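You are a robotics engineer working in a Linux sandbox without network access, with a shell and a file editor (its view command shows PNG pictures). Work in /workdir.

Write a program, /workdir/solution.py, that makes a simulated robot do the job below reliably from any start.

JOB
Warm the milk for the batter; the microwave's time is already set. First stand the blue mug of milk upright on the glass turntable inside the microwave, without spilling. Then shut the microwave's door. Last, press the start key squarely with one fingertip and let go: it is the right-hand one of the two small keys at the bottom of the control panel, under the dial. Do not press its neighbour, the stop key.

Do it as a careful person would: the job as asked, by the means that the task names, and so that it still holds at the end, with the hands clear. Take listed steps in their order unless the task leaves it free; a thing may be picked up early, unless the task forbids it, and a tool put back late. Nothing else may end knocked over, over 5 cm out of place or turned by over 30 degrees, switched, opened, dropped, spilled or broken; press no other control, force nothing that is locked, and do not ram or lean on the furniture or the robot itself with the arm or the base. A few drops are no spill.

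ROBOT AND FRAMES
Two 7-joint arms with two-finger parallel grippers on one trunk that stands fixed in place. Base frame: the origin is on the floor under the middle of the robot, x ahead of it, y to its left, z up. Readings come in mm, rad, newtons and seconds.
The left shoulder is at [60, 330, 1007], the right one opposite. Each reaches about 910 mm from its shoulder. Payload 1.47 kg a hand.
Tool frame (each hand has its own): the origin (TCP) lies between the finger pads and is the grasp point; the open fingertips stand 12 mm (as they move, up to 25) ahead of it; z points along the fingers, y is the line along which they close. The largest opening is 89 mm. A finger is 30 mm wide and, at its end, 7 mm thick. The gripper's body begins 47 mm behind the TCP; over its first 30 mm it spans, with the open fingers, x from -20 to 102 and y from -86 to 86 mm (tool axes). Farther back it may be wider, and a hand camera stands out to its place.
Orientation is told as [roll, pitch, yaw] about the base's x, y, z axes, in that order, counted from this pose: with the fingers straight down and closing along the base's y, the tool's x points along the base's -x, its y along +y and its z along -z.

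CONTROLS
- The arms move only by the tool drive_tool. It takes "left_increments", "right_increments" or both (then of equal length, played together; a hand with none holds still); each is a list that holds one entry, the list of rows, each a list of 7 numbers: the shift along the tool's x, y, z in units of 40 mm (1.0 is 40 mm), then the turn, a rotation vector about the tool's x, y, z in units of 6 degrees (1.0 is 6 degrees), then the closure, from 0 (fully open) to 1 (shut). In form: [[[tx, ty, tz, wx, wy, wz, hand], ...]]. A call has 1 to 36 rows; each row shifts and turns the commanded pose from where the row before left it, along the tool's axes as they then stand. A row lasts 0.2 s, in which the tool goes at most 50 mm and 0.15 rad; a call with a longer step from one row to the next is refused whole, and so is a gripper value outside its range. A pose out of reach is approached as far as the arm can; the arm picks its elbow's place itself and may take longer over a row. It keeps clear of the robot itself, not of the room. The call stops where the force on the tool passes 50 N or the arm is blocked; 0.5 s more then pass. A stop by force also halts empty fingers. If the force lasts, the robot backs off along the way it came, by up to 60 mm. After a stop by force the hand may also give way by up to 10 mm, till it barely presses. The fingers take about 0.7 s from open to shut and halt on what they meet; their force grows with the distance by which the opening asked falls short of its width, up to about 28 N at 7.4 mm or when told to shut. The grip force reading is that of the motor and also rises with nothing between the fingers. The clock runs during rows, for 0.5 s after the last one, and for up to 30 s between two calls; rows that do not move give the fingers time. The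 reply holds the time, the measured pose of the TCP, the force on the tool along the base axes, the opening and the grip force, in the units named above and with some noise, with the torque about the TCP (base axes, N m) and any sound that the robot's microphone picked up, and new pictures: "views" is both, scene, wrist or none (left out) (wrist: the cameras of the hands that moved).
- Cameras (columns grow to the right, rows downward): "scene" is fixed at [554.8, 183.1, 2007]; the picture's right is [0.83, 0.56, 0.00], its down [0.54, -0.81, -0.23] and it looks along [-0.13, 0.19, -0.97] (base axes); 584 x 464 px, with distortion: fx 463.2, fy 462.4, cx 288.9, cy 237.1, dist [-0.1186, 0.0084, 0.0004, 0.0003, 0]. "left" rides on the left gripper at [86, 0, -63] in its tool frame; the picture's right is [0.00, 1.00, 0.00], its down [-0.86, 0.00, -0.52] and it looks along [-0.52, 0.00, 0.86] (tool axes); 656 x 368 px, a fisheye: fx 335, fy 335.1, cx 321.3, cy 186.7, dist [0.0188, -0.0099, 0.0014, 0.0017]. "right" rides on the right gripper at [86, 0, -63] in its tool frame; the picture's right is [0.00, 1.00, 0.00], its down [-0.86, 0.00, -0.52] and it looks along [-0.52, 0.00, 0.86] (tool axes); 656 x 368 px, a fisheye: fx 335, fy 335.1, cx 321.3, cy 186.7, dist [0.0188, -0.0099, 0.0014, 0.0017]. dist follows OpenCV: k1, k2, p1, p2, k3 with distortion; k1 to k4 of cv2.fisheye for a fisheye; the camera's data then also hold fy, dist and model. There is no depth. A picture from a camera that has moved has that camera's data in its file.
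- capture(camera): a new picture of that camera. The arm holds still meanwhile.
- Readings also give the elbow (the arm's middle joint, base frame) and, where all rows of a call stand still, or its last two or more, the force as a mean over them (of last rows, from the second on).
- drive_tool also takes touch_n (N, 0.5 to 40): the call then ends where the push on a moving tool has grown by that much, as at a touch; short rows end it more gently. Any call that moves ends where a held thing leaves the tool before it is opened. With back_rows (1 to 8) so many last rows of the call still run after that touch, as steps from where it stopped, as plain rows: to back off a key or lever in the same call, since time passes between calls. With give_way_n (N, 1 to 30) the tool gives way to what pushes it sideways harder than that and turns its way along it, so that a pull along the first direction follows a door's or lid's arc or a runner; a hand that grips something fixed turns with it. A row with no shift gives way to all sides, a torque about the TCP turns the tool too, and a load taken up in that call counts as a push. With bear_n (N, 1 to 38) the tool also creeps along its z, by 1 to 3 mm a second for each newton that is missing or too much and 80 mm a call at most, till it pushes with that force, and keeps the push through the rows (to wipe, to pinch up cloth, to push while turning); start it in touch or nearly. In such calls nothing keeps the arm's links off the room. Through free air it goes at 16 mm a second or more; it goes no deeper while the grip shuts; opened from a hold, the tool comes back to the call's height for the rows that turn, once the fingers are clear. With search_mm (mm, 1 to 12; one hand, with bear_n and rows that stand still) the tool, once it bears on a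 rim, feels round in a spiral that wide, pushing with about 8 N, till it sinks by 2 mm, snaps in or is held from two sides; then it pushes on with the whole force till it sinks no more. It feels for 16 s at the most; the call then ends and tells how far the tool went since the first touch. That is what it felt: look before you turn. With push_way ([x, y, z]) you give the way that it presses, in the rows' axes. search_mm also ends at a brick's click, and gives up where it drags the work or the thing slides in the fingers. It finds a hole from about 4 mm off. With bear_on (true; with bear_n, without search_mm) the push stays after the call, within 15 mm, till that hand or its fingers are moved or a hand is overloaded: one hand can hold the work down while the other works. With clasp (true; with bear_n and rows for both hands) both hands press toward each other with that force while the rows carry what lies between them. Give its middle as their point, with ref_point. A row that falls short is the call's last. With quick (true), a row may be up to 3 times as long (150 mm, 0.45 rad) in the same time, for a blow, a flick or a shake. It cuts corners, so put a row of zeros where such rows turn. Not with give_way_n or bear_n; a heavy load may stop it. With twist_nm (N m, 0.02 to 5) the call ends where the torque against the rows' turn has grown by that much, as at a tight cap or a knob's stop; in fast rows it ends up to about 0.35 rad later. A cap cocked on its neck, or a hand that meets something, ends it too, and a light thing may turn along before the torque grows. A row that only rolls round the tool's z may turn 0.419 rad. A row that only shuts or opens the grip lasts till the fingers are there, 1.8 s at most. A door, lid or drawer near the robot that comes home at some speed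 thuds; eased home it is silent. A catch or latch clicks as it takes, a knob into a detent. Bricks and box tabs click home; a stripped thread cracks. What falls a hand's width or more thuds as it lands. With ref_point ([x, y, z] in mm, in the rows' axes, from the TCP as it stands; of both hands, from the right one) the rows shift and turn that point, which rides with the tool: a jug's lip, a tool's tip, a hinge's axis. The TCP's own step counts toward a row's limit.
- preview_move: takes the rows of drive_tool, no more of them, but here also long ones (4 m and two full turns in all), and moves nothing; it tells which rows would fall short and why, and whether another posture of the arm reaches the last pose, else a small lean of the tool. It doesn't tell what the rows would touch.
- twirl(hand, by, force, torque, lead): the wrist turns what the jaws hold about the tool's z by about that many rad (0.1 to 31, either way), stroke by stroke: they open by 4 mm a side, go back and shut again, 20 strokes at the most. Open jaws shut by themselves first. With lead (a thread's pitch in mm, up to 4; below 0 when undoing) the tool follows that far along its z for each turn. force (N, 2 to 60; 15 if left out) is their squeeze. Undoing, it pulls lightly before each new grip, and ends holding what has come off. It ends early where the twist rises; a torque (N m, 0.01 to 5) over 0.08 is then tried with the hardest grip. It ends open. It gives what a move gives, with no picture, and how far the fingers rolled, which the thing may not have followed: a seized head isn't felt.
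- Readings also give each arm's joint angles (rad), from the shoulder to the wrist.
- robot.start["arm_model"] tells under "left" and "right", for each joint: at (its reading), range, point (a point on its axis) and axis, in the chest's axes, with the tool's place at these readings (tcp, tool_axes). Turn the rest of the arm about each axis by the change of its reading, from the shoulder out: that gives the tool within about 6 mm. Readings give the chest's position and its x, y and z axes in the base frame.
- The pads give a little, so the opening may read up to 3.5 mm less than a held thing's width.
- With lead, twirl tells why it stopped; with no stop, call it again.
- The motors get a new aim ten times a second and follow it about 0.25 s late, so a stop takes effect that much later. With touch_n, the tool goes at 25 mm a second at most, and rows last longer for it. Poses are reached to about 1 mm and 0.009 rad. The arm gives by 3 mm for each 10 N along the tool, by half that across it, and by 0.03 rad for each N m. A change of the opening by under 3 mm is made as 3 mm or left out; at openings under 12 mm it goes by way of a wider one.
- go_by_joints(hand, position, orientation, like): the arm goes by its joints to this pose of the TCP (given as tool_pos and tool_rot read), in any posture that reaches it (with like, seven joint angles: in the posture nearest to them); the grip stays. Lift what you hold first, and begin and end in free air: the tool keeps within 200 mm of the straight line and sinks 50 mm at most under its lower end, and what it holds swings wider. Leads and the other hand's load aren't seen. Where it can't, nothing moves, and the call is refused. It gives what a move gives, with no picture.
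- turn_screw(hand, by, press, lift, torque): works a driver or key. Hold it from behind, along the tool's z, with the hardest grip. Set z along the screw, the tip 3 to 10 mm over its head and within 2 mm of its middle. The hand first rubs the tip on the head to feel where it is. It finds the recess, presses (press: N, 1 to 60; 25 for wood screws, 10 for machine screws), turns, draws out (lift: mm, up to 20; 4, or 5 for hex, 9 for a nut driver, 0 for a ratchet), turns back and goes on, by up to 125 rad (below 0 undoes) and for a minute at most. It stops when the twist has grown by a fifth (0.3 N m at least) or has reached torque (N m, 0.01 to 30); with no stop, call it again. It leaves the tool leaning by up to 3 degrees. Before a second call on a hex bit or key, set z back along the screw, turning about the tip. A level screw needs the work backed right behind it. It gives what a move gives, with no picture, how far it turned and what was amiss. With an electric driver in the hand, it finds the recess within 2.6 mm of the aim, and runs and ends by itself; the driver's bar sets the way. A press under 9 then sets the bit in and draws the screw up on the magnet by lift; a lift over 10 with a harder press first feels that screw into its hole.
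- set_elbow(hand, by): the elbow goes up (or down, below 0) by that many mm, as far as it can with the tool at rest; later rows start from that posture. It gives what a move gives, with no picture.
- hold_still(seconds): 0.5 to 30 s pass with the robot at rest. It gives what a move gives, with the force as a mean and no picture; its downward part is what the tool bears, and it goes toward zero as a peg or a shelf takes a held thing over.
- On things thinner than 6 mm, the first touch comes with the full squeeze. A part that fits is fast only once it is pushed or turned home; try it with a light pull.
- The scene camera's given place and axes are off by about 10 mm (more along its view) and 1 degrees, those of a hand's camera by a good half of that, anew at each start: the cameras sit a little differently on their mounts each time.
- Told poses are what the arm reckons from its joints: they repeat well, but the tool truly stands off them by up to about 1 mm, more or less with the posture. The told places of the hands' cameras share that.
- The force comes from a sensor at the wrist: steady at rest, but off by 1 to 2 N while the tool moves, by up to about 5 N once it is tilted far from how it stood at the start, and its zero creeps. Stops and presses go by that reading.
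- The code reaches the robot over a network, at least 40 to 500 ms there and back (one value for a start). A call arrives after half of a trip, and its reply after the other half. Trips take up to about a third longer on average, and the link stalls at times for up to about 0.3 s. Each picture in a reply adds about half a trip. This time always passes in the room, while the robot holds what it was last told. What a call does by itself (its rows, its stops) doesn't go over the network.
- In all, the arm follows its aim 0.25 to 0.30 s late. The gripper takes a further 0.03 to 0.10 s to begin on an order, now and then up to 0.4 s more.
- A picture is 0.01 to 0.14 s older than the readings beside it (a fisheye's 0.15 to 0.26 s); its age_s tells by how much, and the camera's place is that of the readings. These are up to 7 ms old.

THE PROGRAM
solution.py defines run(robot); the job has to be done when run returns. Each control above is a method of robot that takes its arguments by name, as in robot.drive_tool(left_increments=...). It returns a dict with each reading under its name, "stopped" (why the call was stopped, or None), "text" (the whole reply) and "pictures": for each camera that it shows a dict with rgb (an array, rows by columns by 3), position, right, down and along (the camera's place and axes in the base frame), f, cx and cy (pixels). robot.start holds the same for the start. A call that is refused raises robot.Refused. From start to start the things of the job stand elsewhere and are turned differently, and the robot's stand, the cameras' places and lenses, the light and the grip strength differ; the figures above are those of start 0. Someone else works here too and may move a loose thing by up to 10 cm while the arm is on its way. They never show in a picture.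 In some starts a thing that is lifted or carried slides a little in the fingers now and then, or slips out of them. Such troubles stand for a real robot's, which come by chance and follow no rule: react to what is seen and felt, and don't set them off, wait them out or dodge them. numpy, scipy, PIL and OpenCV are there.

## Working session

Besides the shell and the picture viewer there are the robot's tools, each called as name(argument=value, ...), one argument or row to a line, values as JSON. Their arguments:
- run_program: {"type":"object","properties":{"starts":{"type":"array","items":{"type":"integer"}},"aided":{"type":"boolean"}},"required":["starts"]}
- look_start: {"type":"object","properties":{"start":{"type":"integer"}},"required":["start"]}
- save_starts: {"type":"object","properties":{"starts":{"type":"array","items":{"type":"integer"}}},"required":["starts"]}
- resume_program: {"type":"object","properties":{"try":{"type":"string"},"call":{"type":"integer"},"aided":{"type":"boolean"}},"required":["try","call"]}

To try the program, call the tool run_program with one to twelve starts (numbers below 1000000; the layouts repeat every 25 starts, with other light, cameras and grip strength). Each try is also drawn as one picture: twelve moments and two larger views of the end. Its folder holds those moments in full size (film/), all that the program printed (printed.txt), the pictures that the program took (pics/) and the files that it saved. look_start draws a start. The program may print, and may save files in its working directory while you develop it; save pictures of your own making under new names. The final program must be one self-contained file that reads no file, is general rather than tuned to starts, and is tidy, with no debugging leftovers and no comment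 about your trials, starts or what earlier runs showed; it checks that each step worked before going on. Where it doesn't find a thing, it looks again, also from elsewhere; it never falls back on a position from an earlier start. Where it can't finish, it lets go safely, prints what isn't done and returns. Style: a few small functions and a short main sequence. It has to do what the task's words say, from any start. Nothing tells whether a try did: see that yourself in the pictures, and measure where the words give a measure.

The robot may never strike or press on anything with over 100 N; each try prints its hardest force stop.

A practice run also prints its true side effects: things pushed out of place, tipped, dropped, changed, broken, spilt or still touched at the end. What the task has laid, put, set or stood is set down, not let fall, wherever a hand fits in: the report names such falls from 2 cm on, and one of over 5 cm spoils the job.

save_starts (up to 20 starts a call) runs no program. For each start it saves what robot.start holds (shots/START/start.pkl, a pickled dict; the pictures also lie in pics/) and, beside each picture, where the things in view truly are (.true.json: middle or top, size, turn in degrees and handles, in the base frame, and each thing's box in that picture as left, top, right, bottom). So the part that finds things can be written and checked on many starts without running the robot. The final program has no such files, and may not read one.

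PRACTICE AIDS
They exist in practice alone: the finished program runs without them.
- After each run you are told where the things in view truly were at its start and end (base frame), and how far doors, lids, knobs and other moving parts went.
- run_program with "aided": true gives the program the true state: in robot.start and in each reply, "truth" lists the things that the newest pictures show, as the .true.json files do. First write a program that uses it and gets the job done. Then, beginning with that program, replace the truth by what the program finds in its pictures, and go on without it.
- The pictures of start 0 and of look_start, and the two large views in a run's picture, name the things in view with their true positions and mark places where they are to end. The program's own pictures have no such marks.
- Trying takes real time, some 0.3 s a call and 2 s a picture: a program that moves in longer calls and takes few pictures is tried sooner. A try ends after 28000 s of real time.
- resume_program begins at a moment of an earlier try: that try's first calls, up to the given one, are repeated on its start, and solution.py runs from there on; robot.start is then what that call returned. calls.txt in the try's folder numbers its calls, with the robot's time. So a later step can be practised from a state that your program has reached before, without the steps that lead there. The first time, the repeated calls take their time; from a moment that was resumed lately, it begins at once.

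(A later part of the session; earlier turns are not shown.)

```bash
cd /workdir; sed -n 880,1382p solution.py
```

```text
        mounts.update(zip(mounts, (numbers[3:] * play).reshape(-1, 6)))
        return [((view.project(apply(moved(numbers) if frame is None else frame, points)) - found)
                 * normals).sum(1) / ranges for view, frame, points, found, normals, ranges in matches]

    def costs(numbers):
        ratios = np.nan_to_num(np.concatenate(misses(numbers))) / 0.3
        return np.r_[0.4 * np.sign(ratios) * np.sqrt(np.log1p(ratios ** 2)), numbers[:3] / 200, numbers[3:]]

    with_fingers = [view for view in views if view.open_hand is not None]
    for camera in sorted({view.camera for view in with_fingers}):
        seat_camera([view for view in with_fingers if view.camera == camera])
    for reach in reaches:
        matches = [(view, None, *match_edges(view, oven, OVEN_EDGES, joined(OVEN_LOOKS, view.screens),
                                             OVEN_SHADES + [UNSURE] * len(view.screens), reach, True))
                   for view in views]
        matches += [(view, view.open_hand, *match_fingers(view, min(reach / 2, 3))) for view in with_fingers]
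        start = np.r_[0, 0, 0, np.concatenate(list(mounts.values())) / play]
        numbers = least_squares(costs, start, max_nfev=8).x
        shares = [(abs(some) < 0.6).sum() / max(len(some), 15) for some in misses(numbers)[:len(views)]]
        oven = moved(numbers)
    return oven, shares


def screens(oven, door, mug):
    """The door and the mug in the oven's frame, grown by as much as they may be misjudged."""
    solids = [placed(DOOR, door_pose(np.eye(4), door)) + [0, 0, 0, 8, 8, 4, 0, 0]]
    if mug is not None:
        solids.append(placed(np.array([cylinder(0, 0, (0, MUG_HEIGHT + 8), 60)]), np.linalg.inv(oven) @ mug))
    return joined(*solids)


def blue_match(view, mugs, spacing, under_lamp=False):
    """How well the blue in a view agrees with mugs at these poses, from -1 to 1."""
    eye = view.pose[:3, 3]
    middles = mugs[:, :3, 3] + [0, 0, MUG_HEIGHT / 2]
    across = unit(np.cross(middles - eye, view.pose[:3, 1]))
    down = unit(np.cross(middles - eye, across))
    a, b = np.mgrid[-90:90:spacing, -90:90:spacing].reshape(2, -1, 1)
    near = np.hypot(a, b)[:, 0] < 90
    points = middles[:, None] + a[near] * across[:, None] + b[near] * down[:, None]
    pixels = view.project(points)
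    clear = sample(view.clear, pixels) > 0.5
    seen = np.clip(np.nan_to_num(sample(view.blue, pixels)), -1 if under_lamp else 0.02, 0.2)
    expected = cast(eye, points - eye, placed(MUG_LOOKS, mugs), MUG_SHADES) == BLUE
    count = clear.sum(1, keepdims=True) + 1
    seen, expected = (clear * (values - (clear * values).sum(1, keepdims=True) / count)
                      for values in (seen, expected))
    spread = np.sqrt(((seen ** 2).mean(1) + 0.0004) * ((expected ** 2).mean(1) + 0.02))
    return (seen * expected).mean(1) / spread


def rim_match(view, mugs, width):
    """How clearly the white rims of mugs at these poses stand out in a view, from -1 to 1."""
    angles = np.linspace(0, 2 * np.pi, 60, endpoint=False)
    circle = np.c_[np.cos(angles), np.sin(angles), 0 * angles]
    rims = mugs @ shift(z=RIM_HEIGHT)
    inner, outer = (sample(view.white, view.project(apply(rims, circle * (RIM_RADIUS + side * width))))
                    for side in (-1, 1))
    return np.clip(np.nan_to_num(inner - outer) / 0.4, -1, 1).mean(1)


def refine_mug(view, mug, under_lamp=False):
    """The best place of a standing mug near a guess, and its match, up to 2."""
    mugs = lambda rows: mug @ shift(*rows.T)
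    width = np.linalg.norm(view.pose[:3, 3] - mug[:3, 3]) / 250
    score = lambda rows: blue_match(view, mugs(rows), 4, under_lamp) + rim_match(view, mugs(rows), width)
    row, match = best_fit(score, RNG.normal(0, 7, (200, 2)), 3, 5)
    return mugs(row), match


def search_mug(view, oven, under_lamp):
    """The pose of the mug on the counter, or else in the oven, and its match, up to 2."""
    floor = TURNTABLE[2] if under_lamp else COUNTER_Z
    low, high = ((30, -345), (345, -45)) if under_lamp else ((COUNTER_EDGE, -1300), (120, 20))
    mugs = lambda rows: oven @ upright(rows[..., 0], rows[..., 1], floor, rows[..., 2])
    spots = RNG.uniform(low, high, (4000, 2))
    pixels = view.project(apply(oven, np.c_[spots, floor + RNG.uniform(30, 90, len(spots))]))
    blueness = np.nan_to_num(sample(view.blue, pixels), nan=-1) - (sample(view.clear, pixels) < 0.5)
    spots = np.repeat(spots[np.argsort(-blueness)[:100]], 25, 0)
    guesses = np.c_[RNG.normal(spots, 30), RNG.uniform(-np.pi, np.pi, len(spots))]
    row, _ = best_fit(lambda rows: blue_match(view, mugs(rows), 9, under_lamp), guesses, (14, 14, 1.2), 5)
    turned = refine_mug(view, mugs(row), under_lamp)[0] @ turn("z", rad(np.arange(0, 360, 2)))
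    return refine_mug(view, turned[blue_match(view, turned, 3, under_lamp).argmax()], under_lamp)


def slide_of(view, mug, tool):
    """How far a held mug's rim has sunk and how far it has tilted from a pose, and the rim's match."""
    grip = upright(*(mug[:3, 3] + [0, 0, RIM_HEIGHT]), yaw_of(tool @ turn("z", np.pi / 2)))
    mugs = lambda rows: grip @ shift(*rows[:, :3].T) @ turn("x", rows[:, 3]) @ shift(z=-RIM_HEIGHT)
    guesses = RNG.uniform((-4, -12, -30, -0.3), (4, 12, 8, 0.3), (9000, 4))
    row, _ = best_fit(lambda rows: rim_match(view, mugs(rows), 1.2), guesses, (2, 2, 3, 0.06), 4)
    row, match = best_fit(lambda rows: rim_match(view, mugs(rows), 0.6), row[None], (1, 1, 1, 0.02), 6)
    return -row[2], abs(row[3]), match


def display_patch(view, oven):
    """The clock on the control panel, seen head on and scaled to unit length."""
    points = CLOCK + np.mgrid[0:1, -39:39, -17:18].reshape(3, -1).T
    patch = np.nan_to_num(sample(view.grey, view.project(apply(oven, points))))
    return (patch - patch.mean()) / (np.linalg.norm(patch - patch.mean()) + 1e-9)


# ---------------------------------------------------------------- moving

FINGERS_DOWN = np.diag([-1.0, 1.0, -1.0])


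def rows_along(poses, step, closure):
    """Lists of drive_tool rows through the poses; each list starts and ends gently."""
    moves = np.linalg.inv(poses[:-1]) @ poses[1:]
    twists = Rotation.from_matrix(moves[:, :3, :3]).as_rotvec()
    lengths = np.maximum(np.linalg.norm(moves[:, :3, 3], axis=1), 320 * np.linalg.norm(twists, axis=1))
    marks = np.r_[0, np.cumsum(lengths + 1e-6)]
    calls = int(np.ceil(marks[-1] / step / 32))
    count = int(np.ceil(marks[-1] / step / calls)) + 4
    speeds = np.minimum(np.minimum(np.arange(count), np.arange(count)[::-1]) + 1, 3)
    shares = np.r_[0, np.cumsum(speeds)] / speeds.sum()
    for call in range(calls):
        at = np.interp((call + shares) / calls * marks[-1], marks, np.arange(len(marks)))
        leg = np.minimum(at.astype(int), len(moves) - 1)
        stops = poses[leg] @ nudge(np.c_[moves[leg, :3, 3], twists[leg]] * (at - leg)[:, None])
        hops = np.linalg.inv(stops[:-1]) @ stops[1:]
        turns = Rotation.from_matrix(hops[:, :3, :3]).as_rotvec(degrees=True)
        yield np.c_[hops[:, :3, 3] / 40, turns / 6, np.full(count, closure)].tolist()


def distance(pose, other):
    return np.linalg.norm(pose[..., :3, 3] - other[..., :3, 3], axis=-1)


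class Rig:
    """The robot with its latest readings."""

    def __init__(self, robot):
        self.robot, self.reading, self.clicks = robot, robot.start, 0
        self.closure = {hand: 0.0 for hand in SIDE}
        self.q = {hand: np.array(robot.start[f"{hand}_joint angles"]) for hand in SIDE}

    def note(self, reply):
        self.reading = reply
        self.q.update({hand: np.array(reply[f"{hand}_joint angles"]) for hand in SIDE})
        sounds = [line for line in reply["text"].splitlines() if line.startswith("heard")]
        self.clicks += any("click" in sound for sound in sounds)
        return reply

    def pose(self, hand):
        pose = shift(*self.reading[f"{hand}_tool_pos"])
        pose[:3, :3] = Rotation.from_euler("xyz", self.reading[f"{hand}_tool_rot"]).as_matrix() @ FINGERS_DOWN
        return pose

    def gap(self, hand):
        return self.reading[f"{hand}_finger_gap"]

    def settle(self):
        self.note(self.robot.hold_still(seconds=0.5))

    def load(self, hand):
        """The downward force on a tool at rest."""
        self.settle()
        return -self.reading[f"{hand}_contact_force"][2]

    def picture(self, camera):
        self.settle()
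        return self.robot.capture(camera=camera)["pictures"][camera]

    def drive(self, hand, poses, step=14.0, **options):
        """Move the tool through the poses at so many mm a row; tell why it stopped early, or None."""
        poses = np.concatenate([self.pose(hand)[None], np.reshape(poses, (-1, 4, 4))])
        for rows in rows_along(poses, step, self.closure[hand]):
            reply = self.note(self.robot.drive_tool(**{f"{hand}_increments": [rows]}, **options))
            if reply["stopped"]:
                return reply["stopped"]
        return None

    def retrace(self, hand, poses, **options):
        """Go back to the first of the poses from wherever along them the tool stands."""
        return self.drive(hand, poses[distance(poses, self.pose(hand)).argmin()::-1], **options)

    def grip(self, hand, closure):
        if closure != self.closure[hand]:
            self.closure[hand] = closure
            self.note(self.robot.drive_tool(**{f"{hand}_increments": [[[0.0] * 6 + [closure]] * 4]}))

    def hop(self, hand, q, slack):
        """Go to a posture nearby: drive the tool there, then swing the elbow into its place."""
        poses = tool_at(hand, np.linspace(self.q[hand], q, 8))
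        stopped = self.drive(hand, poses[1:], 40)
        if not stopped and abs(q - self.q[hand]).max() > slack:
            angles = Rotation.from_matrix(poses[-1, :3, :3] @ FINGERS_DOWN).as_euler("xyz")
            with suppress(self.robot.Refused):
                stopped = self.note(self.robot.go_by_joints(
                    hand=hand, position=poses[-1, :3, 3].tolist(), orientation=angles.tolist(),
                    like=q.tolist()))["stopped"]
        if stopped:
            self.retrace(hand, poses, touch_n=10)
            raise Failed(f"the {hand} arm met something ({stopped})")
        links = link_poses(hand, np.array([q, self.q[hand]]))
        return distance(*links).max() < 45 and abs(q - self.q[hand]).max() < 1

    def travel(self, world, hand, goal):
        """Take an empty hand through free air to a posture; tell whether the tool got there."""
        for _ in range(3):
            route = find_route(world, hand, goal, self.gap(hand))
            if route is None:
                break
            hops = [q for a, b in zip(route, route[1:])
                    for q in np.linspace(a, b, int(abs(b - a).max() / 0.6) + 2)[1:]]
            if all(self.hop(hand, q, 0.15) for q in hops[:-1]) and self.hop(hand, goal, 0.05):
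                break
        return distance(self.pose(hand), tool_at(hand, goal)) < 15

    def rest(self, world, hand):
        there = distance(self.pose(hand), tool_at(hand, world.rest[hand])) < 15
        if not there and not self.travel(world, hand, world.rest[hand]):
            raise Failed(f"the {hand} arm found no way to its rest")

    def begin(self, world, plan, closure=0.0):
        """Rest the other arm and bring the plan's hand to its first pose; tell whether that worked."""
        if plan is None:
            return False
        self.rest(world, OTHER[plan.hand])
        self.grip(plan.hand, closure)
        return self.travel(world, plan.hand, plan.start)


# ---------------------------------------------------------------- looking

def see(rig, world, camera):
    """A new view, with which the oven's pose and the cameras' mounts are refined."""
    view = View(camera, rig.picture(camera), rig, world.mounts)
    view.screens = screens(world.oven, world.door, world.mug)
    world.views.append(view)
    world.oven, shares = fit_oven(world.views, world.oven, world.mounts, (14, 8, 5, 3))
    view.agreement = shares[-1]
    return view


def look_at(rig, world, target, how_far, elevation, heading=0.0):
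    """Take a hand's camera to where it sees a point of the oven's frame; the view, or None."""
    for _ in range(2):
        plan = choose(world, view_options(world, target, how_far, elevation, 300, heading), 900, 30)
        if rig.begin(world, plan):
            return see(rig, world, plan.hand)
    return None


def find_oven(rig):
    """Find the oven and its door in the first pictures, or else from higher up."""
    pictures = rig.reading["pictures"]
    fixtures = np.vstack([TRUNK, box(*[(c - 60, c + 60) for c in pictures["scene"]["position"]])])
    views, mounts = [], {}
    for _ in range(3):
        mounts.update({camera: np.zeros(6) for camera in MOUNT_PLAY})
        views += [View(camera, pictures[camera], rig, mounts) for camera in MOUNT_PLAY]
        oven, door = search_oven(views)
        for view in views:
            view.screens = screens(oven, door, None)
        oven, shares = fit_oven(views, oven, mounts, (45, 25, 14, 8, 5, 3))
        if np.median(shares[-3:]) > 0.6:
            return World(oven, door_angle(views, oven, door), None, rig.q, {}, fixtures, views, mounts)
        for hand in SIDE:
            rig.drive(hand, shift(z=90) @ rig.pose(hand) @ turn("y", rad(25)), touch_n=6)
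        pictures = {camera: rig.picture(camera) for camera in MOUNT_PLAY}
    raise Failed("the microwave was not found")


def survey(rig, world):
    """Rest the arms, then measure the oven from the front and note where the mug seems to be."""
    world.rest = {hand: rest_posture(world, hand) for hand in SIDE}
    for hand in SIDE:
        rig.rest(world, hand)
    views = [see(rig, world, "scene")]
    for heading, elevation in ((0, 30), (20, 45), (-15, 45)):
        view = look_at(rig, world, (15, -260, 1040), 430, rad(elevation), rad(heading))
        views += [view] if view else []
        if view and view.agreement > 0.7:
            break
    world.door = door_angle(world.views, world.oven, world.door)
    world.rest = {hand: rest_posture(world, hand) for hand in SIDE}
    guess_mug(world, views)


def in_oven(world):
    return world.mug is not None and world.mug[2, 3] > COUNTER_Z + 25


def guess_mug(world, views):
    """Take the mug to be where these views show it best, if they show it at all."""
    sightings = [search_mug(view, world.oven, inside)
                 for view in views if view for inside in {False, in_oven(world)}]
    mug, match = max(sightings, key=lambda sighting: sighting[1], default=(None, 0))
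    if match > 0.3:
        world.mug = mug
    return match > 0.3


def inspect_mug(rig, world):
    """Measure the mug from close by, where it is thought to be; tell whether it stands there."""
    inside = in_oven(world)
    spot = (np.linalg.inv(world.oven) @ world.mug)[:3, 3] + [0, 0, 55]
    view = look_at(rig, world, spot, *((380, rad(20)) if inside else (260, rad(58))))
    mug, match = search_mug(view, world.oven, inside) if view else (None, 0)
    seen = match > (0.8 if inside else 1.1)     # under the oven's lamp the mug looks less blue
    if seen:
        world.mug = upright(*mug[:3, 3], yaw_of(world.mug)) if inside else mug
    return seen


def find_mug(rig, world):
    """Find the mug standing: where it is expected, else from above, else along the counter."""
    if world.mug is not None and inspect_mug(rig, world):
        return
    for y in (None, -250, -650, -450, -900):
        view = see(rig, world, "scene") if y is None else look_at(rig, world, (-20, y, 980), 420, rad(40))
        if guess_mug(world, [view]) and inspect_mug(rig, world):
            return
    raise Failed("the mug was not seen standing")


# ---------------------------------------------------------------- the mug

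def plan_carry(world, leniency):
    """A plan that takes the mug onto the turntable, or else nearer to it, and the way that it goes."""
    fallback = None
    for draw, count, good_enough in ((draw_insertions, 500, 3), (draw_insertions, 1000, 4 + leniency),
                                     (draw_regrasps, 1000, np.inf), (draw_regrasps, 2500, np.inf)):
        ways = draw(world, count)
        plan = choose(world, carry_options(world, ways), 5 * count) if len(ways["x"]) else None
        if plan is not None:
            fallback = plan, {name: values[[plan.index]] for name, values in ways.items()}
            if plan.cost < good_enough:
                break
    if fallback is None:
        raise Failed("no way was found to take the mug")
    return fallback


def aim_at_mug(rig, world, hand, way):
    """Look once more from just before the mug; the options with the way set right, or None."""
    view = see(rig, world, hand)
    mug, match = refine_mug(view, world.mug, in_oven(world))
    if match < 0.75 or distance(mug, world.mug) > 8:
        guess_mug(world, [view, see(rig, world, "scene")])
        return None
    world.mug = mug
    options = carry_options(world, way)
    return options if still_fits(world, hand, options, 0) else None


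def sits_well(rig, world, hand, mug_in_hand):
    """Whether the hand's camera shows the mug's rim where it was taken."""
    view = View(hand, rig.picture(hand), rig, world.mounts)
    sunk, tilt, match = slide_of(view, rig.pose(hand) @ mug_in_hand, rig.pose(hand))
    return match > 0.35 and sunk < 7 and tilt < rad(8)


def carry(rig, world, hand, path, mug_in_hand, empty_load):
    """Carry the mug leg by leg; tell whether it got over its goal. Else it is left over a flat place."""
    entering = (path[HOVER] @ mug_in_hand)[2, 3] > TURNTABLE[2]
    marks = [GRASP, LIFTED, (IN_LANE + IN_FRONT) // 2, IN_FRONT, RISEN, HOVER]
    for start, end in zip(marks, marks[1:]):
        leg = path[start:end + 1]
        if rig.drive(hand, leg[1:], 4 if end == LIFTED else 14):
            if abs(rig.gap(hand) - 2 * MUG_RADIUS) < 4:
                rig.retrace(hand, leg, touch_n=8)
            return False
        if end != HOVER and rig.load(hand) - empty_load < 2:
            return False
        if entering and end in (IN_FRONT, RISEN) and not sits_well(rig, world, hand, mug_in_hand):
            return False
    return True


def set_down(rig, world, hand, mug_in_hand):
    """Lower the mug till it stands, and let go."""
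    mug = rig.pose(hand) @ mug_in_hand
    over_turntable = distance(mug, world.oven @ shift(*TURNTABLE)) < 150
    floor = TURNTABLE[2] if over_turntable else COUNTER_Z
    fall = mug[2, 3] - floor
    if abs(rig.gap(hand) - 2 * MUG_RADIUS) < 4:
        bottom = shift(z=-fall - 8) @ rig.pose(hand)
        if fall < 25 or not rig.drive(hand, shift(z=24) @ bottom, 3, touch_n=5):
            rig.drive(hand, bottom, 1.2, touch_n=5)
    rig.grip(hand, 0.0)
    world.mug = upright(*mug[:2, 3], floor, yaw_of(mug))


def move_mug(rig, world, hand, path):
    """Take the mug along a path. If it sits badly in the fingers, it is set down on the way."""
    arrived = False
    if not rig.drive(hand, path[:GRASP + 1], touch_n=6):
        empty_load = rig.load(hand)
        mug_in_hand = np.linalg.inv(path[GRASP]) @ world.mug
        rig.grip(hand, 1.0)
        try:
            if abs(rig.gap(hand) - 2 * MUG_RADIUS) < 4:
                arrived = carry(rig, world, hand, path, mug_in_hand, empty_load)
        finally:
            set_down(rig, world, hand, mug_in_hand)
    way_out = path[RELEASE + 1:] if arrived else rig.pose(hand) @ shift(z=-65)
    rig.drive(hand, way_out, touch_n=10)


def place_mug(rig, world):
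    for attempt in range(12):
        find_mug(rig, world)
        if distance(world.mug, world.oven @ shift(*TURNTABLE)) < 90:
            return
        plan, way = plan_carry(world, attempt)
        options = aim_at_mug(rig, world, plan.hand, way) if rig.begin(world, plan) else None
        if options is not None:
            move_mug(rig, world, plan.hand, options.paths[0])
    raise Failed("the mug could not be carried into the microwave")


# ---------------------------------------------------------------- the door and the key

def deeper(world, pose, by):
    """A pose shifted toward the back of the oven."""
    return shift(*(by * world.oven[:3, 0])) @ pose


def push_home(rig, world, hand, shut):
    """Press the door into its latch; tell whether a light touch then finds it flush."""
    for force in (22, 38):
        rig.drive(hand, deeper(world, shut, 18), 1.2, touch_n=force)
        rig.drive(hand, deeper(world, shut, -18), 5)
        rig.drive(hand, deeper(world, shut, -4), 1.5, touch_n=3)
        if distance(rig.pose(hand), shut) < 6.5:
            return True
    return False


def push_door(rig, world, angle):
    """Swing the door to an angle with the shut fingers; tell whether it is shut."""
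    options = door_options(world, angle, 600)
    plan = choose(world, options)
    if not rig.begin(world, plan, 1.0) or not still_fits(world, plan.hand, options, plan.index):
        return False
    hand, swing = plan.hand, plan.path[:-2]
    near_shoulder = min(room_for_door(world, side, world.rest[side]) for side in SIDE) < 10
    rig.drive(hand, swing, touch_n=5 if near_shoulder else 12)
    reached = distance(swing, rig.pose(hand)).argmin()
    through_swing = distance(swing[-1], rig.pose(hand)) < 25
    shut = angle == 0 and through_swing and push_home(rig, world, hand, swing[-1])
    rig.drive(hand, plan.path[-1] if through_swing else swing[reached::-1])
    expected = wrap(yaw_of(world.oven) - options.movers[plan.index, reached, 0, 6])
    view = View("scene", rig.picture("scene"), rig, world.mounts)
    world.door = 0.0 if shut else door_angle([view], world.oven, expected)
    if near_shoulder and not through_swing:
        raise Failed("the door meets the robot's shoulder")
    return shut


def shut_door(rig, world):
    if min(room_for_door(world, hand, world.rest[hand]) for hand in SIDE) < -SHOULDER_DOUBT:
        raise Failed("the robot's shoulder stands in the door's swing")
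    for halfway in (45, 45, 60, 35, 50, 70, 30, 45):
        if push_door(rig, world, rad(halfway) if world.door > rad(halfway + 12) else 0):
            return
    raise Failed("the door did not latch")


def press_key(rig, world, plan, force):
    """Press the start key, if the panel is seen where it should be; tell whether the clock changed."""
    hand, planned_for = plan.hand, world.oven
    before = display_patch(see(rig, world, hand), world.oven)
    way_in = plan.path[:KEY_STEPS[0] + 1]
    if not rig.drive(hand, way_in) and see(rig, world, hand).agreement > 0.6:
        near, key = world.oven @ np.linalg.inv(planned_for) @ plan.path[[KEY_STEPS[0], -1]]
        poised = deeper(world, key, -4)
        if not rig.drive(hand, [near, poised], 4, touch_n=4) and distance(rig.pose(hand), poised) < 3:
            rig.drive(hand, deeper(world, key, 8 + 0.3 * force), 0.6, touch_n=force)
        rig.drive(hand, near, 6)
    rig.retrace(hand, way_in)
    views = (View(hand, rig.picture(hand), rig, world.mounts) for _ in range(4))
    return any(before @ display_patch(view, world.oven) < 0.93 for view in views)


def press_start(rig, world):
    for force in (12, 12, 14, 14, 18, 18, 25, 35):
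        options, clicks = key_options(world, 1000), rig.clicks
        plan = choose(world, options, 5000)
        if rig.begin(world, plan) and still_fits(world, plan.hand, options, plan.index):
            if press_key(rig, world, plan, force):
                return
            if rig.clicks > clicks:
                raise Failed("the key clicked, but the clock was not seen to run")
    raise Failed("the start key could not be pressed")


def run(robot):
    rig = Rig(robot)
    steps = {"standing the mug on the turntable": place_mug, "shutting the door": shut_door,
             "pressing the start key": press_start}
    try:
        world = find_oven(rig)
        survey(rig, world)
        for name, step in list(steps.items()):
            step(rig, world)
            del steps[name]
    except (Failed, robot.Refused) as trouble:
        print(f"Not done: {', '.join(steps)}; {trouble}.")
```

run_program(
  starts=[6012,6013,6014,6015,6016,6017,6018,6019,6020,6021,6022,6023],
)

```text
start 6012: the program ran to its end; ended at 348 s after 138 calls; force stops 0; side effects: none; picture: runs/033_start6012/film.png
truly, at the start (base frame, mm): mug middle [506.0, -306.0, 957.0], turned 54.0 degrees; microwave plate top [898.0, -272.0, 962.0], turned -128.0 degrees; microwave door middle [732.0, 133.0, 1061.0], turned to 100.0 degrees (shut 0.0, open 100.0); microwave start button middle [584.0, -352.0, 959.0], slid to -0.0 (shut 0.0, open 2.0); microwave stop button middle [611.0, -318.0, 959.0], slid to -0.0 (shut 0.0, open 2.0); microwave time dial middle [590.0, -329.0, 1067.0], turned to 30.0 degrees (shut 0.0, open 330.0)
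truly, at the end (base frame, mm): mug middle [893.0, -255.0, 1009.0], turned 57.0 degrees; microwave door middle [762.0, -153.0, 1061.0], turned to -0.0 degrees (shut 0.0, open 100.0); microwave start button middle [584.0, -352.0, 959.0], slid to -0.0 (shut 0.0, open 2.0); microwave stop button middle [611.0, -318.0, 959.0], slid to -0.0 (shut 0.0, open 2.0); microwave time dial middle [590.0, -329.0, 1067.0], turned to 30.0 degrees (shut 0.0, open 330.0); stand mixer beater middle [510.0, -637.0, 1036.0], turned to -0.0 degrees (shut 0.0, open 180.0); mixer bowl middle [498.0, -651.0, 1026.0], turned -128.0 degrees; stand mixer head middle [573.0, -687.0, 1196.0], turned to -0.0 degrees (shut 0.0, open 50.0)
truly, parts that move: microwave door turns from 0 (shut) to 100 (open) degrees: 100 at the start, -0 to 100 on the way, -0 at the end; microwave start button slides from 0 (shut) to 2 (open) mm: -0 at the start, -0 to 2 on the way, -0 at the end; microwave stop button slides from 0 (shut) to 2 (open) mm: -0 at the start, -0 to -0 on the way, -0 at the end; microwave time dial turns from 0 (shut) to 330 (open) degrees: 30 at the start, 30 to 30 on the way, 30 at the end; stand mixer beater turns from 0 (shut) to 180 (open) degrees: -0 at the start, -0 to -0 on the way, -0 at the end; stand mixer head turns from 0 (shut) to 50 (open) degrees: -0 at the start, -0 to -0 on the way, -0 at the end; top kitchen unit drawer slides from 0 (shut) to 475 (open) mm: 0 at the start, 0 to 0 on the way, 0 at the end; microwave turntable turns from 0 (shut) to 90 (open) degrees: 0 at the start, 0 to 175.8 on the way, 175.8 at the end

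start 6013: the program ran to its end; ended at 282 s after 116 calls; force stops 0; side effects: none; picture: runs/033_start6013/film.png
truly, at the start (base frame, mm): mug middle [676.0, -133.0, 957.0], turned 6.0 degrees; microwave plate top [947.0, 136.0, 962.0], turned -87.0 degrees; microwave door middle [555.0, 330.0, 1061.0], turned to 100.0 degrees (shut 0.0, open 100.0); microwave start button middle [764.0, -132.0, 959.0], slid to -0.0 (shut 0.0, open 2.0); microwave stop button middle [761.0, -88.0, 959.0], slid to -0.0 (shut 0.0, open 2.0); microwave time dial middle [754.0, -110.0, 1067.0], turned to 30.0 degrees (shut 0.0, open 330.0)
truly, at the end (base frame, mm): mug middle [936.0, 140.0, 1009.0], turned 35.0 degrees; microwave door middle [766.0, 135.0, 1061.0], turned to -0.0 degrees (shut 0.0, open 100.0); microwave start button middle [764.0, -132.0, 959.0], slid to -0.0 (shut 0.0, open 2.0); microwave stop button middle [761.0, -88.0, 959.0], slid to -0.0 (shut 0.0, open 2.0); microwave time dial middle [754.0, -110.0, 1067.0], turned to 30.0 degrees (shut 0.0, open 330.0); microwave turntable middle [947.0, 136.0, 958.0], turned to 368.3 degrees (shut 0.0, open 90.0); stand mixer beater middle [896.0, -394.0, 1036.0], turned to -0.0 degrees (shut 0.0, open 180.0); mixer bowl middle [897.0, -413.0, 1026.0], turned -87.0 degrees
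truly, parts that move: microwave door turns from 0 (shut) to 100 (open) degrees: 100 at the start, -0 to 100 on the way, -0 at the end; microwave start button slides from 0 (shut) to 2 (open) mm: -0 at the start, -0 to 1.3 on the way, -0 at the end; microwave stop button slides from 0 (shut) to 2 (open) mm: -0 at the start, -0 to -0 on the way, -0 at the end; microwave time dial turns from 0 (shut) to 330 (open) degrees: 30 at the start, 30 to 30 on the way, 30 at the end; stand mixer beater turns from 0 (shut) to 180 (open) degrees: -0 at the start, -0 to -0 on the way, -0 at the end; microwave turntable turns from 0 (shut) to 90 (open) degrees: 0 at the start, 0 to 368.3 on the way, 368.3 at the end; top kitchen unit drawer slides from 0 (shut) to 475 (open) mm: 0 at the start, 0 to 0 on the way, 0 at the end; stand mixer head turns from 0 (shut) to 50 (open) degrees: -0 at the start, -0 to -0 on the way, -0 at the end

start 6014: the program ran to its end; ended at 458 s after 173 calls; force stops 0; side effects: none; picture: runs/033_start6014/film.png
truly, at the start (base frame, mm): mug middle [408.0, -545.0, 957.0], turned 116.0 degrees; microwave plate top [714.0, -636.0, 962.0], turned -141.0 degrees; microwave door middle [637.0, -206.0, 1061.0], turned to 100.0 degrees (shut 0.0, open 100.0); microwave start button middle [389.0, -648.0, 959.0], slid to -0.0 (shut 0.0, open 2.0); microwave stop button middle [423.0, -620.0, 959.0], slid to -0.0 (shut 0.0, open 2.0); microwave time dial middle [401.0, -627.0, 1067.0], turned to 30.0 degrees (shut 0.0, open 330.0)
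truly, at the end (base frame, mm): mug middle [704.0, -632.0, 1009.0], turned 83.0 degrees; microwave plate top [714.0, -636.0, 962.0], turned -46.0 degrees; microwave door middle [606.0, -491.0, 1061.0], turned to -0.0 degrees (shut 0.0, open 100.0); microwave start button middle [389.0, -648.0, 959.0], slid to -0.0 (shut 0.0, open 2.0); microwave stop button middle [423.0, -620.0, 959.0], slid to -0.0 (shut 0.0, open 2.0); microwave time dial middle [401.0, -627.0, 1067.0], turned to 30.0 degrees (shut 0.0, open 330.0); stand mixer beater middle [256.0, -911.0, 1036.0], turned to -0.0 degrees (shut 0.0, open 180.0); mixer bowl middle [242.0, -922.0, 1026.0], turned -141.0 degrees; stand mixer head middle [308.0, -973.0, 1196.0], turned to -0.0 degrees (shut 0.0, open 50.0); stand mixer middle [301.0, -965.0, 1022.0], turned -141.0 degrees
truly, parts that move: microwave door turns from 0 (shut) to 100 (open) degrees: 100 at the start, -0 to 100 on the way, -0 at the end; microwave start button slides from 0 (shut) to 2 (open) mm: -0 at the start, -0 to 1.6 on the way, -0 at the end; microwave stop button slides from 0 (shut) to 2 (open) mm: -0 at the start, -0 to -0 on the way, -0 at the end; microwave time dial turns from 0 (shut) to 330 (open) degrees: 30 at the start, 30 to 30 on the way, 30 at the end; microwave turntable turns from 0 (shut) to 90 (open) degrees: 0 at the start, 0 to 206.5 on the way, 206.5 at the end; stand mixer beater turns from 0 (shut) to 180 (open) degrees: -0 at the start, -0 to -0 on the way, -0 at the end; stand mixer head turns from 0 (shut) to 50 (open) degrees: -0 at the start, -0 to -0 on the way, -0 at the end; top kitchen unit drawer slides from 0 (shut) to 475 (open) mm: 0 at the start, 0 to 0 on the way, 0 at the end

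start 6015: the program ran to its end; ended at 372 s after 147 calls; force stops 0; side effects: none; picture: runs/033_start6015/film.png
truly, at the start (base frame, mm): mug middle [372.0, -508.0, 957.0], turned 17.0 degrees; microwave plate top [761.0, -523.0, 962.0], turned -135.0 degrees; microwave door middle [640.0, -103.0, 1061.0], turned to 100.0 degrees (shut 0.0, open 100.0); microwave start button middle [439.0, -568.0, 959.0], slid to -0.0 (shut 0.0, open 2.0); microwave stop button middle [470.0, -537.0, 959.0], slid to -0.0 (shut 0.0, open 2.0); microwave time dial middle [448.0, -546.0, 1067.0], turned to 30.0 degrees (shut 0.0, open 330.0)
truly, at the end (base frame, mm): mug middle [757.0, -530.0, 1009.0], turned 35.0 degrees; microwave plate top [761.0, -523.0, 962.0], turned -50.0 degrees; microwave door middle [638.0, -390.0, 1061.0], turned to -0.0 degrees (shut 0.0, open 100.0); microwave start button middle [439.0, -568.0, 959.0], slid to -0.0 (shut 0.0, open 2.0); microwave stop button middle [470.0, -537.0, 959.0], slid to -0.0 (shut 0.0, open 2.0); microwave time dial middle [448.0, -546.0, 1067.0], turned to 30.0 degrees (shut 0.0, open 330.0); stand mixer beater middle [334.0, -843.0, 1036.0], turned to -0.0 degrees (shut 0.0, open 180.0); microwave turntable middle [761.0, -523.0, 958.0], turned to 444.5 degrees (shut 0.0, open 90.0); mixer bowl middle [321.0, -856.0, 1026.0], turned -135.0 degrees; stand mixer head middle [391.0, -900.0, 1196.0], turned to -0.0 degrees (shut 0.0, open 50.0)
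truly, parts that move: microwave door turns from 0 (shut) to 100 (open) degrees: 100 at the start, -0 to 100 on the way, -0 at the end; microwave start button slides from 0 (shut) to 2 (open) mm: -0 at the start, -0 to 1.5 on the way, -0 at the end; microwave stop button slides from 0 (shut) to 2 (open) mm: -0 at the start, -0 to -0 on the way, -0 at the end; microwave time dial turns from 0 (shut) to 330 (open) degrees: 30 at the start, 30 to 30 on the way, 30 at the end; stand mixer beater turns from 0 (shut) to 180 (open) degrees: -0 at the start, -0 to -0 on the way, -0 at the end; top kitchen unit drawer slides from 0 (shut) to 475 (open) mm: 0 at the start, 0 to 0 on the way, 0 at the end; stand mixer head turns from 0 (shut) to 50 (open) degrees: -0 at the start, -0 to -0 on the way, -0 at the end; second kitchen unit drawer slides from 0 (shut) to 475 (open) mm: 0 at the start, 0 to 0 on the way, 0 at the end

start 6016: the program ran to its end; ended at 302 s after 130 calls; force stops 0; side effects: none; picture: runs/033_start6016/film.png
truly, at the start (base frame, mm): mug middle [200.0, -753.0, 957.0], turned 48.0 degrees; microwave plate top [687.0, -701.0, 962.0], turned -141.0 degrees; microwave door middle [615.0, -270.0, 1061.0], turned to 100.0 degrees (shut 0.0, open 100.0); microwave start button middle [362.0, -709.0, 959.0], slid to -0.0 (shut 0.0, open 2.0); microwave stop button middle [397.0, -682.0, 959.0], slid to -0.0 (shut 0.0, open 2.0); stand mixer beater middle [227.0, -970.0, 1036.0], turned to -0.0 degrees (shut 0.0, open 180.0); microwave time dial middle [374.0, -688.0, 1067.0], turned to 30.0 degrees (shut 0.0, open 330.0); mixer bowl middle [212.0, -982.0, 1026.0], turned -141.0 degrees; stand mixer head middle [277.0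, -1033.0, 1196.0], turned to -0.0 degrees (shut 0.0, open 50.0)
truly, at the end (base frame, mm): mug middle [699.0, -700.0, 1009.0], turned 37.0 degrees; microwave plate top [687.0, -701.0, 962.0], turned -105.0 degrees; microwave door middle [581.0, -555.0, 1061.0], turned to -0.0 degrees (shut 0.0, open 100.0); microwave start button middle [362.0, -709.0, 959.0], slid to -0.0 (shut 0.0, open 2.0); microwave stop button middle [397.0, -682.0, 959.0], slid to -0.0 (shut 0.0, open 2.0); microwave time dial middle [374.0, -688.0, 1067.0], turned to 30.0 degrees (shut 0.0, open 330.0); stand mixer beater middle [227.0, -970.0, 1036.0], turned to -0.0 degrees (shut 0.0, open 180.0); mixer bowl middle [212.0, -982.0, 1026.0], turned -141.0 degrees; stand mixer head middle [277.0, -1033.0, 1196.0], turned to -0.0 degrees (shut 0.0, open 50.0); stand mixer middle [270.0, -1025.0, 1022.0], turned -141.0 degrees; microwave turntable middle [687.0, -701.0, 958.0], turned to 396.0 degrees (shut 0.0, open 90.0)
truly, parts that move: microwave door turns from 0 (shut) to 100 (open) degrees: 100 at the start, -0 to 100 on the way, -0 at the end; microwave start button slides from 0 (shut) to 2 (open) mm: -0 at the start, -0 to 1.5 on the way, -0 at the end; microwave stop button slides from 0 (shut) to 2 (open) mm: -0 at the start, -0 to -0 on the way, -0 at the end; stand mixer beater turns from 0 (shut) to 180 (open) degrees: -0 at the start, -0 to -0 on the way, -0 at the end; microwave time dial turns from 0 (shut) to 330 (open) degrees: 30 at the start, 30 to 30 on the way, 30 at the end; stand mixer head turns from 0 (shut) to 50 (open) degrees: -0 at the start, -0 to -0 on the way, -0 at the end; stand mixer speed dial turns from 0 (shut) to 120 (open) degrees: 0 at the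 start, 0 to 0 on the way, 0 at the end; top kitchen unit drawer slides from 0 (shut) to 475 (open) mm: 0 at the start, 0 to 0 on the way, 0 at the end

start 6017: the program ran to its end; ended at 187 s after 89 calls; force stops 0; side effects: none; picture: runs/033_start6017/film.png
truly, at the start (base frame, mm): mug middle [417.0, 90.0, 957.0], turned 63.0 degrees; microwave plate top [672.0, 255.0, 962.0], turned -87.0 degrees; microwave door middle [281.0, 451.0, 1061.0], turned to 100.0 degrees (shut 0.0, open 100.0); microwave start button middle [488.0, -12.0, 959.0], slid to -0.0 (shut 0.0, open 2.0); microwave stop button middle [486.0, 32.0, 959.0], slid to -0.0 (shut 0.0, open 2.0); microwave time dial middle [478.0, 9.0, 1067.0], turned to 30.0 degrees (shut 0.0, open 330.0); microwave turntable middle [672.0, 255.0, 958.0], turned to 0.0 degrees (shut 0.0, open 90.0); stand mixer beater middle [619.0, -276.0, 1036.0], turned to -0.0 degrees (shut 0.0, open 180.0); mixer bowl middle [619.0, -294.0, 1026.0], turned -87.0 degrees
truly, at the end (base frame, mm): mug middle [684.0, 253.0, 1009.0], turned 53.0 degrees; microwave plate top [672.0, 255.0, 962.0], turned -87.0 degrees; microwave door middle [281.0, 451.0, 1061.0], turned to 100.0 degrees (shut 0.0, open 100.0); microwave start button middle [488.0, -12.0, 959.0], slid to -0.0 (shut 0.0, open 2.0); microwave stop button middle [486.0, 32.0, 959.0], slid to -0.0 (shut 0.0, open 2.0); microwave time dial middle [478.0, 9.0, 1067.0], turned to 30.0 degrees (shut 0.0, open 330.0); microwave turntable middle [672.0, 255.0, 958.0], turned to -0.0 degrees (shut 0.0, open 90.0)
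truly, parts that move: microwave door turns from 0 (shut) to 100 (open) degrees: 100 at the start, 100 to 100 on the way, 100 at the end; microwave start button slides from 0 (shut) to 2 (open) mm: -0 at the start, -0 to -0 on the way, -0 at the end; microwave stop button slides from 0 (shut) to 2 (open) mm: -0 at the start, -0 to -0 on the way, -0 at the end; microwave time dial turns from 0 (shut) to 330 (open) degrees: 30 at the start, 30 to 30 on the way, 30 at the end; microwave turntable turns from 0 (shut) to 90 (open) degrees: 0 at the start, 0 to 0 on the way, -0 at the end; stand mixer beater turns from 0 (shut) to 180 (open) degrees: -0 at the start, -0 to -0 on the way, -0 at the end; stand mixer head turns from 0 (shut) to 50 (open) degrees: -0 at the start, -0 to -0 on the way, -0 at the end
Not done: shutting the door, pressing the start key; the robot's shoulder stands in the door's swing.

start 6018: the program ran to its end; ended at 412 s after 177 calls; force stops 0; side effects: none; picture: runs/033_start6018/film.png
truly, at the start (base frame, mm): mug middle [725.0, -248.0, 957.0], turned -159.0 degrees; microwave plate top [940.0, 212.0, 962.0], turned -84.0 degrees; microwave door middle [538.0, 382.0, 1061.0], turned to 100.0 degrees (shut 0.0, open 100.0); microwave start button middle [773.0, -66.0, 959.0], slid to -0.0 (shut 0.0, open 2.0); microwave stop button middle [768.0, -23.0, 959.0], slid to -0.0 (shut 0.0, open 2.0)
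truly, at the end (base frame, mm): mug middle [948.0, 206.0, 1009.0], turned -26.0 degrees; microwave plate top [940.0, 212.0, 962.0], turned -65.0 degrees; microwave door middle [760.0, 201.0, 1061.0], turned to -0.0 degrees (shut 0.0, open 100.0); microwave start button middle [773.0, -66.0, 959.0], slid to -0.0 (shut 0.0, open 2.0); microwave stop button middle [768.0, -23.0, 959.0], slid to -0.0 (shut 0.0, open 2.0); microwave time dial middle [762.0, -45.0, 1067.0], turned to 30.0 degrees (shut 0.0, open 330.0); stand mixer beater middle [921.0, -321.0, 1036.0], turned to -0.0 degrees (shut 0.0, open 180.0); mixer bowl middle [923.0, -339.0, 1026.0], turned -84.0 degrees; stand mixer head middle [1001.0, -312.0, 1196.0], turned to -0.0 degrees (shut 0.0, open 50.0)
truly, parts that move: microwave door turns from 0 (shut) to 100 (open) degrees: 100 at the start, -0 to 100 on the way, -0 at the end; microwave start button slides from 0 (shut) to 2 (open) mm: -0 at the start, -0 to 1.8 on the way, -0 at the end; microwave stop button slides from 0 (shut) to 2 (open) mm: -0 at the start, -0 to -0 on the way, -0 at the end; microwave time dial turns from 0 (shut) to 330 (open) degrees: 30 at the start, 30 to 30 on the way, 30 at the end; stand mixer beater turns from 0 (shut) to 180 (open) degrees: -0 at the start, -0 to -0 on the way, -0 at the end; stand mixer head turns from 0 (shut) to 50 (open) degrees: -0 at the start, -0 to -0 on the way, -0 at the end; microwave turntable turns from 0 (shut) to 90 (open) degrees: 0 at the start, 0 to 190.7 on the way, 190.7 at the end; top kitchen unit drawer slides from 0 (shut) to 475 (open) mm: 0 at the start, 0 to 0 on the way, 0 at the end

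start 6019: the program ran to its end; ended at 419 s after 174 calls; force stops 0; side effects: none; picture: runs/033_start6019/film.png
truly, at the start (base frame, mm): mug middle [487.0, 69.0, 957.0], turned 148.0 degrees; microwave plate top [775.0, 174.0, 962.0], turned -94.0 degrees; microwave door middle [410.0, 415.0, 1061.0], turned to 100.0 degrees (shut 0.0, open 100.0); microwave start button middle [560.0, -69.0, 959.0], slid to -0.0 (shut 0.0, open 2.0); microwave stop button middle [563.0, -25.0, 959.0], slid to -0.0 (shut 0.0, open 2.0); microwave time dial middle [553.0, -46.0, 1067.0], turned to 30.0 degrees (shut 0.0, open 330.0)
truly, at the end (base frame, mm): mug middle [785.0, 165.0, 1009.0], turned 23.0 degrees; microwave door middle [596.0, 196.0, 1061.0], turned to -0.0 degrees (shut 0.0, open 100.0); microwave start button middle [560.0, -69.0, 959.0], slid to -0.0 (shut 0.0, open 2.0); microwave stop button middle [563.0, -25.0, 959.0], slid to -0.0 (shut 0.0, open 2.0); microwave time dial middle [553.0, -46.0, 1067.0], turned to 30.0 degrees (shut 0.0, open 330.0); microwave turntable middle [775.0, 174.0, 958.0], turned to 400.0 degrees (shut 0.0, open 90.0); stand mixer beater middle [659.0, -346.0, 1036.0], turned to -0.0 degrees (shut 0.0, open 180.0); mixer bowl middle [658.0, -364.0, 1026.0], turned -94.0 degrees
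truly, parts that move: microwave door turns from 0 (shut) to 100 (open) degrees: 100 at the start, -0 to 100 on the way, -0 at the end; microwave start button slides from 0 (shut) to 2 (open) mm: -0 at the start, -0 to 1.1 on the way, -0 at the end; microwave stop button slides from 0 (shut) to 2 (open) mm: -0 at the start, -0 to -0 on the way, -0 at the end; microwave time dial turns from 0 (shut) to 330 (open) degrees: 30 at the start, 30 to 30 on the way, 30 at the end; stand mixer head turns from 0 (shut) to 50 (open) degrees: -0 at the start, -0 to -0 on the way, -0 at the end; microwave turntable turns from 0 (shut) to 90 (open) degrees: 0 at the start, 0 to 400 on the way, 400 at the end; stand mixer beater turns from 0 (shut) to 180 (open) degrees: -0 at the start, -0 to -0 on the way, -0 at the end; top kitchen unit drawer slides from 0 (shut) to 475 (open) mm: 0 at the start, 0 to 0 on the way, 0 at the end

start 6020: the program ran to its end; ended at 318 s after 132 calls; force stops 0; side effects: none; picture: runs/033_start6020/film.png
truly, at the start (base frame, mm): mug middle [408.0, -610.0, 957.0], turned 47.0 degrees; microwave plate top [790.0, -621.0, 962.0], turned -138.0 degrees; microwave door middle [693.0, -195.0, 1061.0], turned to 100.0 degrees (shut 0.0, open 100.0); microwave start button middle [467.0, -649.0, 959.0], slid to -0.0 (shut 0.0, open 2.0); microwave stop button middle [500.0, -619.0, 959.0], slid to -0.0 (shut 0.0, open 2.0); microwave time dial middle [477.0, -627.0, 1067.0], turned to 30.0 degrees (shut 0.0, open 330.0)
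truly, at the end (base frame, mm): mug middle [790.0, -598.0, 1009.0], turned 70.0 degrees; microwave plate top [790.0, -621.0, 962.0], turned -91.0 degrees; microwave door middle [675.0, -482.0, 1061.0], turned to -0.0 degrees (shut 0.0, open 100.0); microwave start button middle [467.0, -649.0, 959.0], slid to -0.0 (shut 0.0, open 2.0); microwave stop button middle [500.0, -619.0, 959.0], slid to -0.0 (shut 0.0, open 2.0); microwave time dial middle [477.0, -627.0, 1067.0], turned to 30.0 degrees (shut 0.0, open 330.0); stand mixer beater middle [347.0, -917.0, 1036.0], turned to -0.0 degrees (shut 0.0, open 180.0); mixer bowl middle [333.0, -930.0, 1026.0], turned -138.0 degrees; stand mixer head middle [401.0, -977.0, 1196.0], turned to -0.0 degrees (shut 0.0, open 50.0)
truly, parts that move: microwave door turns from 0 (shut) to 100 (open) degrees: 100 at the start, -0 to 100 on the way, -0 at the end; microwave start button slides from 0 (shut) to 2 (open) mm: -0 at the start, -0 to 2 on the way, -0 at the end; microwave stop button slides from 0 (shut) to 2 (open) mm: -0 at the start, -0 to -0 on the way, -0 at the end; microwave time dial turns from 0 (shut) to 330 (open) degrees: 30 at the start, 30 to 30 on the way, 30 at the end; stand mixer beater turns from 0 (shut) to 180 (open) degrees: -0 at the start, -0 to -0 on the way, -0 at the end; stand mixer head turns from 0 (shut) to 50 (open) degrees: -0 at the start, -0 to -0 on the way, -0 at the end; top kitchen unit drawer slides from 0 (shut) to 475 (open) mm: 0 at the start, 0 to 0 on the way, 0 at the end; microwave turntable turns from 0 (shut) to 90 (open) degrees: 0 at the start, 0 to 186.5 on the way, 186.5 at the end

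start 6021: the program ran to its end; ended at 514 s after 227 calls; force stops 0; side effects: none; picture: runs/033_start6021/film.png
truly, at the start (base frame, mm): mug middle [736.0, -160.0, 957.0], turned 174.0 degrees; microwave plate top [966.0, 244.0, 962.0], turned -84.0 degrees; microwave door middle [564.0, 415.0, 1061.0], turned to 100.0 degrees (shut 0.0, open 100.0); microwave start button middle [798.0, -34.0, 959.0], slid to -0.0 (shut 0.0, open 2.0); microwave stop button middle [793.0, 10.0, 959.0], slid to -0.0 (shut 0.0, open 2.0)
truly, at the end (base frame, mm): mug middle [952.0, 230.0, 1009.0], turned 45.0 degrees; microwave door middle [786.0, 233.0, 1061.0], turned to -0.0 degrees (shut 0.0, open 100.0); microwave start button middle [798.0, -34.0, 959.0], slid to -0.0 (shut 0.0, open 2.0); microwave stop button middle [793.0, 10.0, 959.0], slid to -0.0 (shut 0.0, open 2.0); microwave time dial middle [787.0, -13.0, 1067.0], turned to 30.0 degrees (shut 0.0, open 330.0); stand mixer beater middle [945.0, -289.0, 1036.0], turned to -0.0 degrees (shut 0.0, open 180.0); microwave turntable middle [966.0, 244.0, 958.0], turned to 405.2 degrees (shut 0.0, open 90.0); mixer bowl middle [947.0, -307.0, 1026.0], turned -84.0 degrees
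truly, parts that move: microwave door turns from 0 (shut) to 100 (open) degrees: 100 at the start, -0 to 100 on the way, -0 at the end; microwave start button slides from 0 (shut) to 2 (open) mm: -0 at the start, -0 to 2 on the way, -0 at the end; microwave stop button slides from 0 (shut) to 2 (open) mm: -0 at the start, -0 to -0 on the way, -0 at the end; microwave time dial turns from 0 (shut) to 330 (open) degrees: 30 at the start, 30 to 30 on the way, 30 at the end; stand mixer beater turns from 0 (shut) to 180 (open) degrees: -0 at the start, -0 to -0 on the way, -0 at the end; stand mixer head turns from 0 (shut) to 50 (open) degrees: -0 at the start, -0 to -0 on the way, -0 at the end; top kitchen unit drawer slides from 0 (shut) to 475 (open) mm: 0 at the start, 0 to 0 on the way, 0 at the end; second kitchen unit drawer slides from 0 (shut) to 475 (open) mm: 0 at the start, 0 to 0 on the way, 0 at the end

start 6022: the program ran to its end; ended at 47 s after 21 calls; force stops 0; side effects: none; picture: runs/033_start6022/film.png
truly, at the start (base frame, mm): mug middle [392.0, 1.0, 957.0], turned -62.0 degrees; microwave plate top [643.0, 189.0, 962.0], turned -92.0 degrees; microwave door middle [270.0, 416.0, 1061.0], turned to 100.0 degrees (shut 0.0, open 100.0); microwave start button middle [438.0, -62.0, 959.0], slid to -0.0 (shut 0.0, open 2.0); microwave stop button middle [439.0, -18.0, 959.0], slid to -0.0 (shut 0.0, open 2.0); microwave time dial middle [429.0, -40.0, 1067.0], turned to 30.0 degrees (shut 0.0, open 330.0); stand mixer beater middle [546.0, -336.0, 1036.0], turned to -0.0 degrees (shut 0.0, open 180.0); microwave turntable middle [643.0, 189.0, 958.0], turned to 0.0 degrees (shut 0.0, open 90.0); mixer bowl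 middle [546.0, -354.0, 1026.0], turned -92.0 degrees; stand mixer head middle [627.0, -339.0, 1196.0], turned to -0.0 degrees (shut 0.0, open 50.0)
truly, at the end (base frame, mm): mug middle [392.0, 1.0, 957.0], turned -62.0 degrees; microwave plate top [643.0, 189.0, 962.0], turned -92.0 degrees; microwave door middle [270.0, 416.0, 1061.0], turned to 100.0 degrees (shut 0.0, open 100.0); microwave start button middle [438.0, -62.0, 959.0], slid to -0.0 (shut 0.0, open 2.0); microwave stop button middle [439.0, -18.0, 959.0], slid to -0.0 (shut 0.0, open 2.0)
truly, parts that move: microwave door turns from 0 (shut) to 100 (open) degrees: 100 at the start, 100 to 100 on the way, 100 at the end; microwave start button slides from 0 (shut) to 2 (open) mm: -0 at the start, -0 to -0 on the way, -0 at the end; microwave stop button slides from 0 (shut) to 2 (open) mm: -0 at the start, -0 to -0 on the way, -0 at the end; microwave time dial turns from 0 (shut) to 330 (open) degrees: 30 at the start, 30 to 30 on the way, 30 at the end; stand mixer beater turns from 0 (shut) to 180 (open) degrees: -0 at the start, -0 to -0 on the way, -0 at the end; microwave turntable turns from 0 (shut) to 90 (open) degrees: 0 at the start, 0 to 0 on the way, 0 at the end; stand mixer head turns from 0 (shut) to 50 (open) degrees: -0 at the start, -0 to -0 on the way, -0 at the end
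Not done: standing the mug on the turntable, shutting the door, pressing the start key; the left arm met something (stopped in row 8 (left hand): the arm was blocked; the commanded pose is now the measured one).

start 6023: the program ran to its end; ended at 384 s after 168 calls; force stops 0; side effects: none; picture: runs/033_start6023/film.png
truly, at the start (base frame, mm): mug middle [648.0, -394.0, 957.0], turned -5.0 degrees; microwave plate top [906.0, 152.0, 962.0], turned -90.0 degrees; microwave door middle [525.0, 367.0, 1061.0], turned to 100.0 degrees (shut 0.0, open 100.0); microwave start button middle [709.0, -105.0, 959.0], slid to -0.0 (shut 0.0, open 2.0); microwave stop button middle [709.0, -61.0, 959.0], slid to -0.0 (shut 0.0, open 2.0); microwave time dial middle [700.0, -83.0, 1067.0], turned to 30.0 degrees (shut 0.0, open 330.0)
truly, at the end (base frame, mm): mug middle [913.0, 166.0, 1009.0], turned 30.0 degrees; microwave plate top [906.0, 152.0, 962.0], turned -58.0 degrees; microwave door middle [725.0, 161.0, 1061.0], turned to -0.0 degrees (shut 0.0, open 100.0); microwave start button middle [709.0, -105.0, 959.0], slid to -0.0 (shut 0.0, open 2.0); microwave stop button middle [709.0, -61.0, 959.0], slid to -0.0 (shut 0.0, open 2.0); microwave time dial middle [700.0, -83.0, 1067.0], turned to 30.0 degrees (shut 0.0, open 330.0); stand mixer beater middle [827.0, -375.0, 1036.0], turned to -0.0 degrees (shut 0.0, open 180.0); mixer bowl middle [826.0, -393.0, 1026.0], turned -90.0 degrees; stand mixer head middle [907.0, -375.0, 1196.0], turned to -0.0 degrees (shut 0.0, open 50.0); microwave turntable middle [906.0, 152.0, 958.0], turned to 392.0 degrees (shut 0.0, open 90.0)
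truly, parts that move: microwave door turns from 0 (shut) to 100 (open) degrees: 100 at the start, -0 to 100 on the way, -0 at the end; microwave start button slides from 0 (shut) to 2 (open) mm: -0 at the start, -0 to 1.1 on the way, -0 at the end; microwave stop button slides from 0 (shut) to 2 (open) mm: -0 at the start, -0 to -0 on the way, -0 at the end; microwave time dial turns from 0 (shut) to 330 (open) degrees: 30 at the start, 30 to 30 on the way, 30 at the end; microwave turntable turns from 0 (shut) to 90 (open) degrees: 0 at the start, 0 to 392 on the way, 392 at the end; stand mixer beater turns from 0 (shut) to 180 (open) degrees: -0 at the start, -0 to -0 on the way, -0 at the end; stand mixer head turns from 0 (shut) to 50 (open) degrees: -0 at the start, -0 to -0 on the way, -0 at the end; stand mixer speed dial turns from 0 (shut) to 120 (open) degrees: 0 at the start, 0 to 0 on the way, 0 at the end
```

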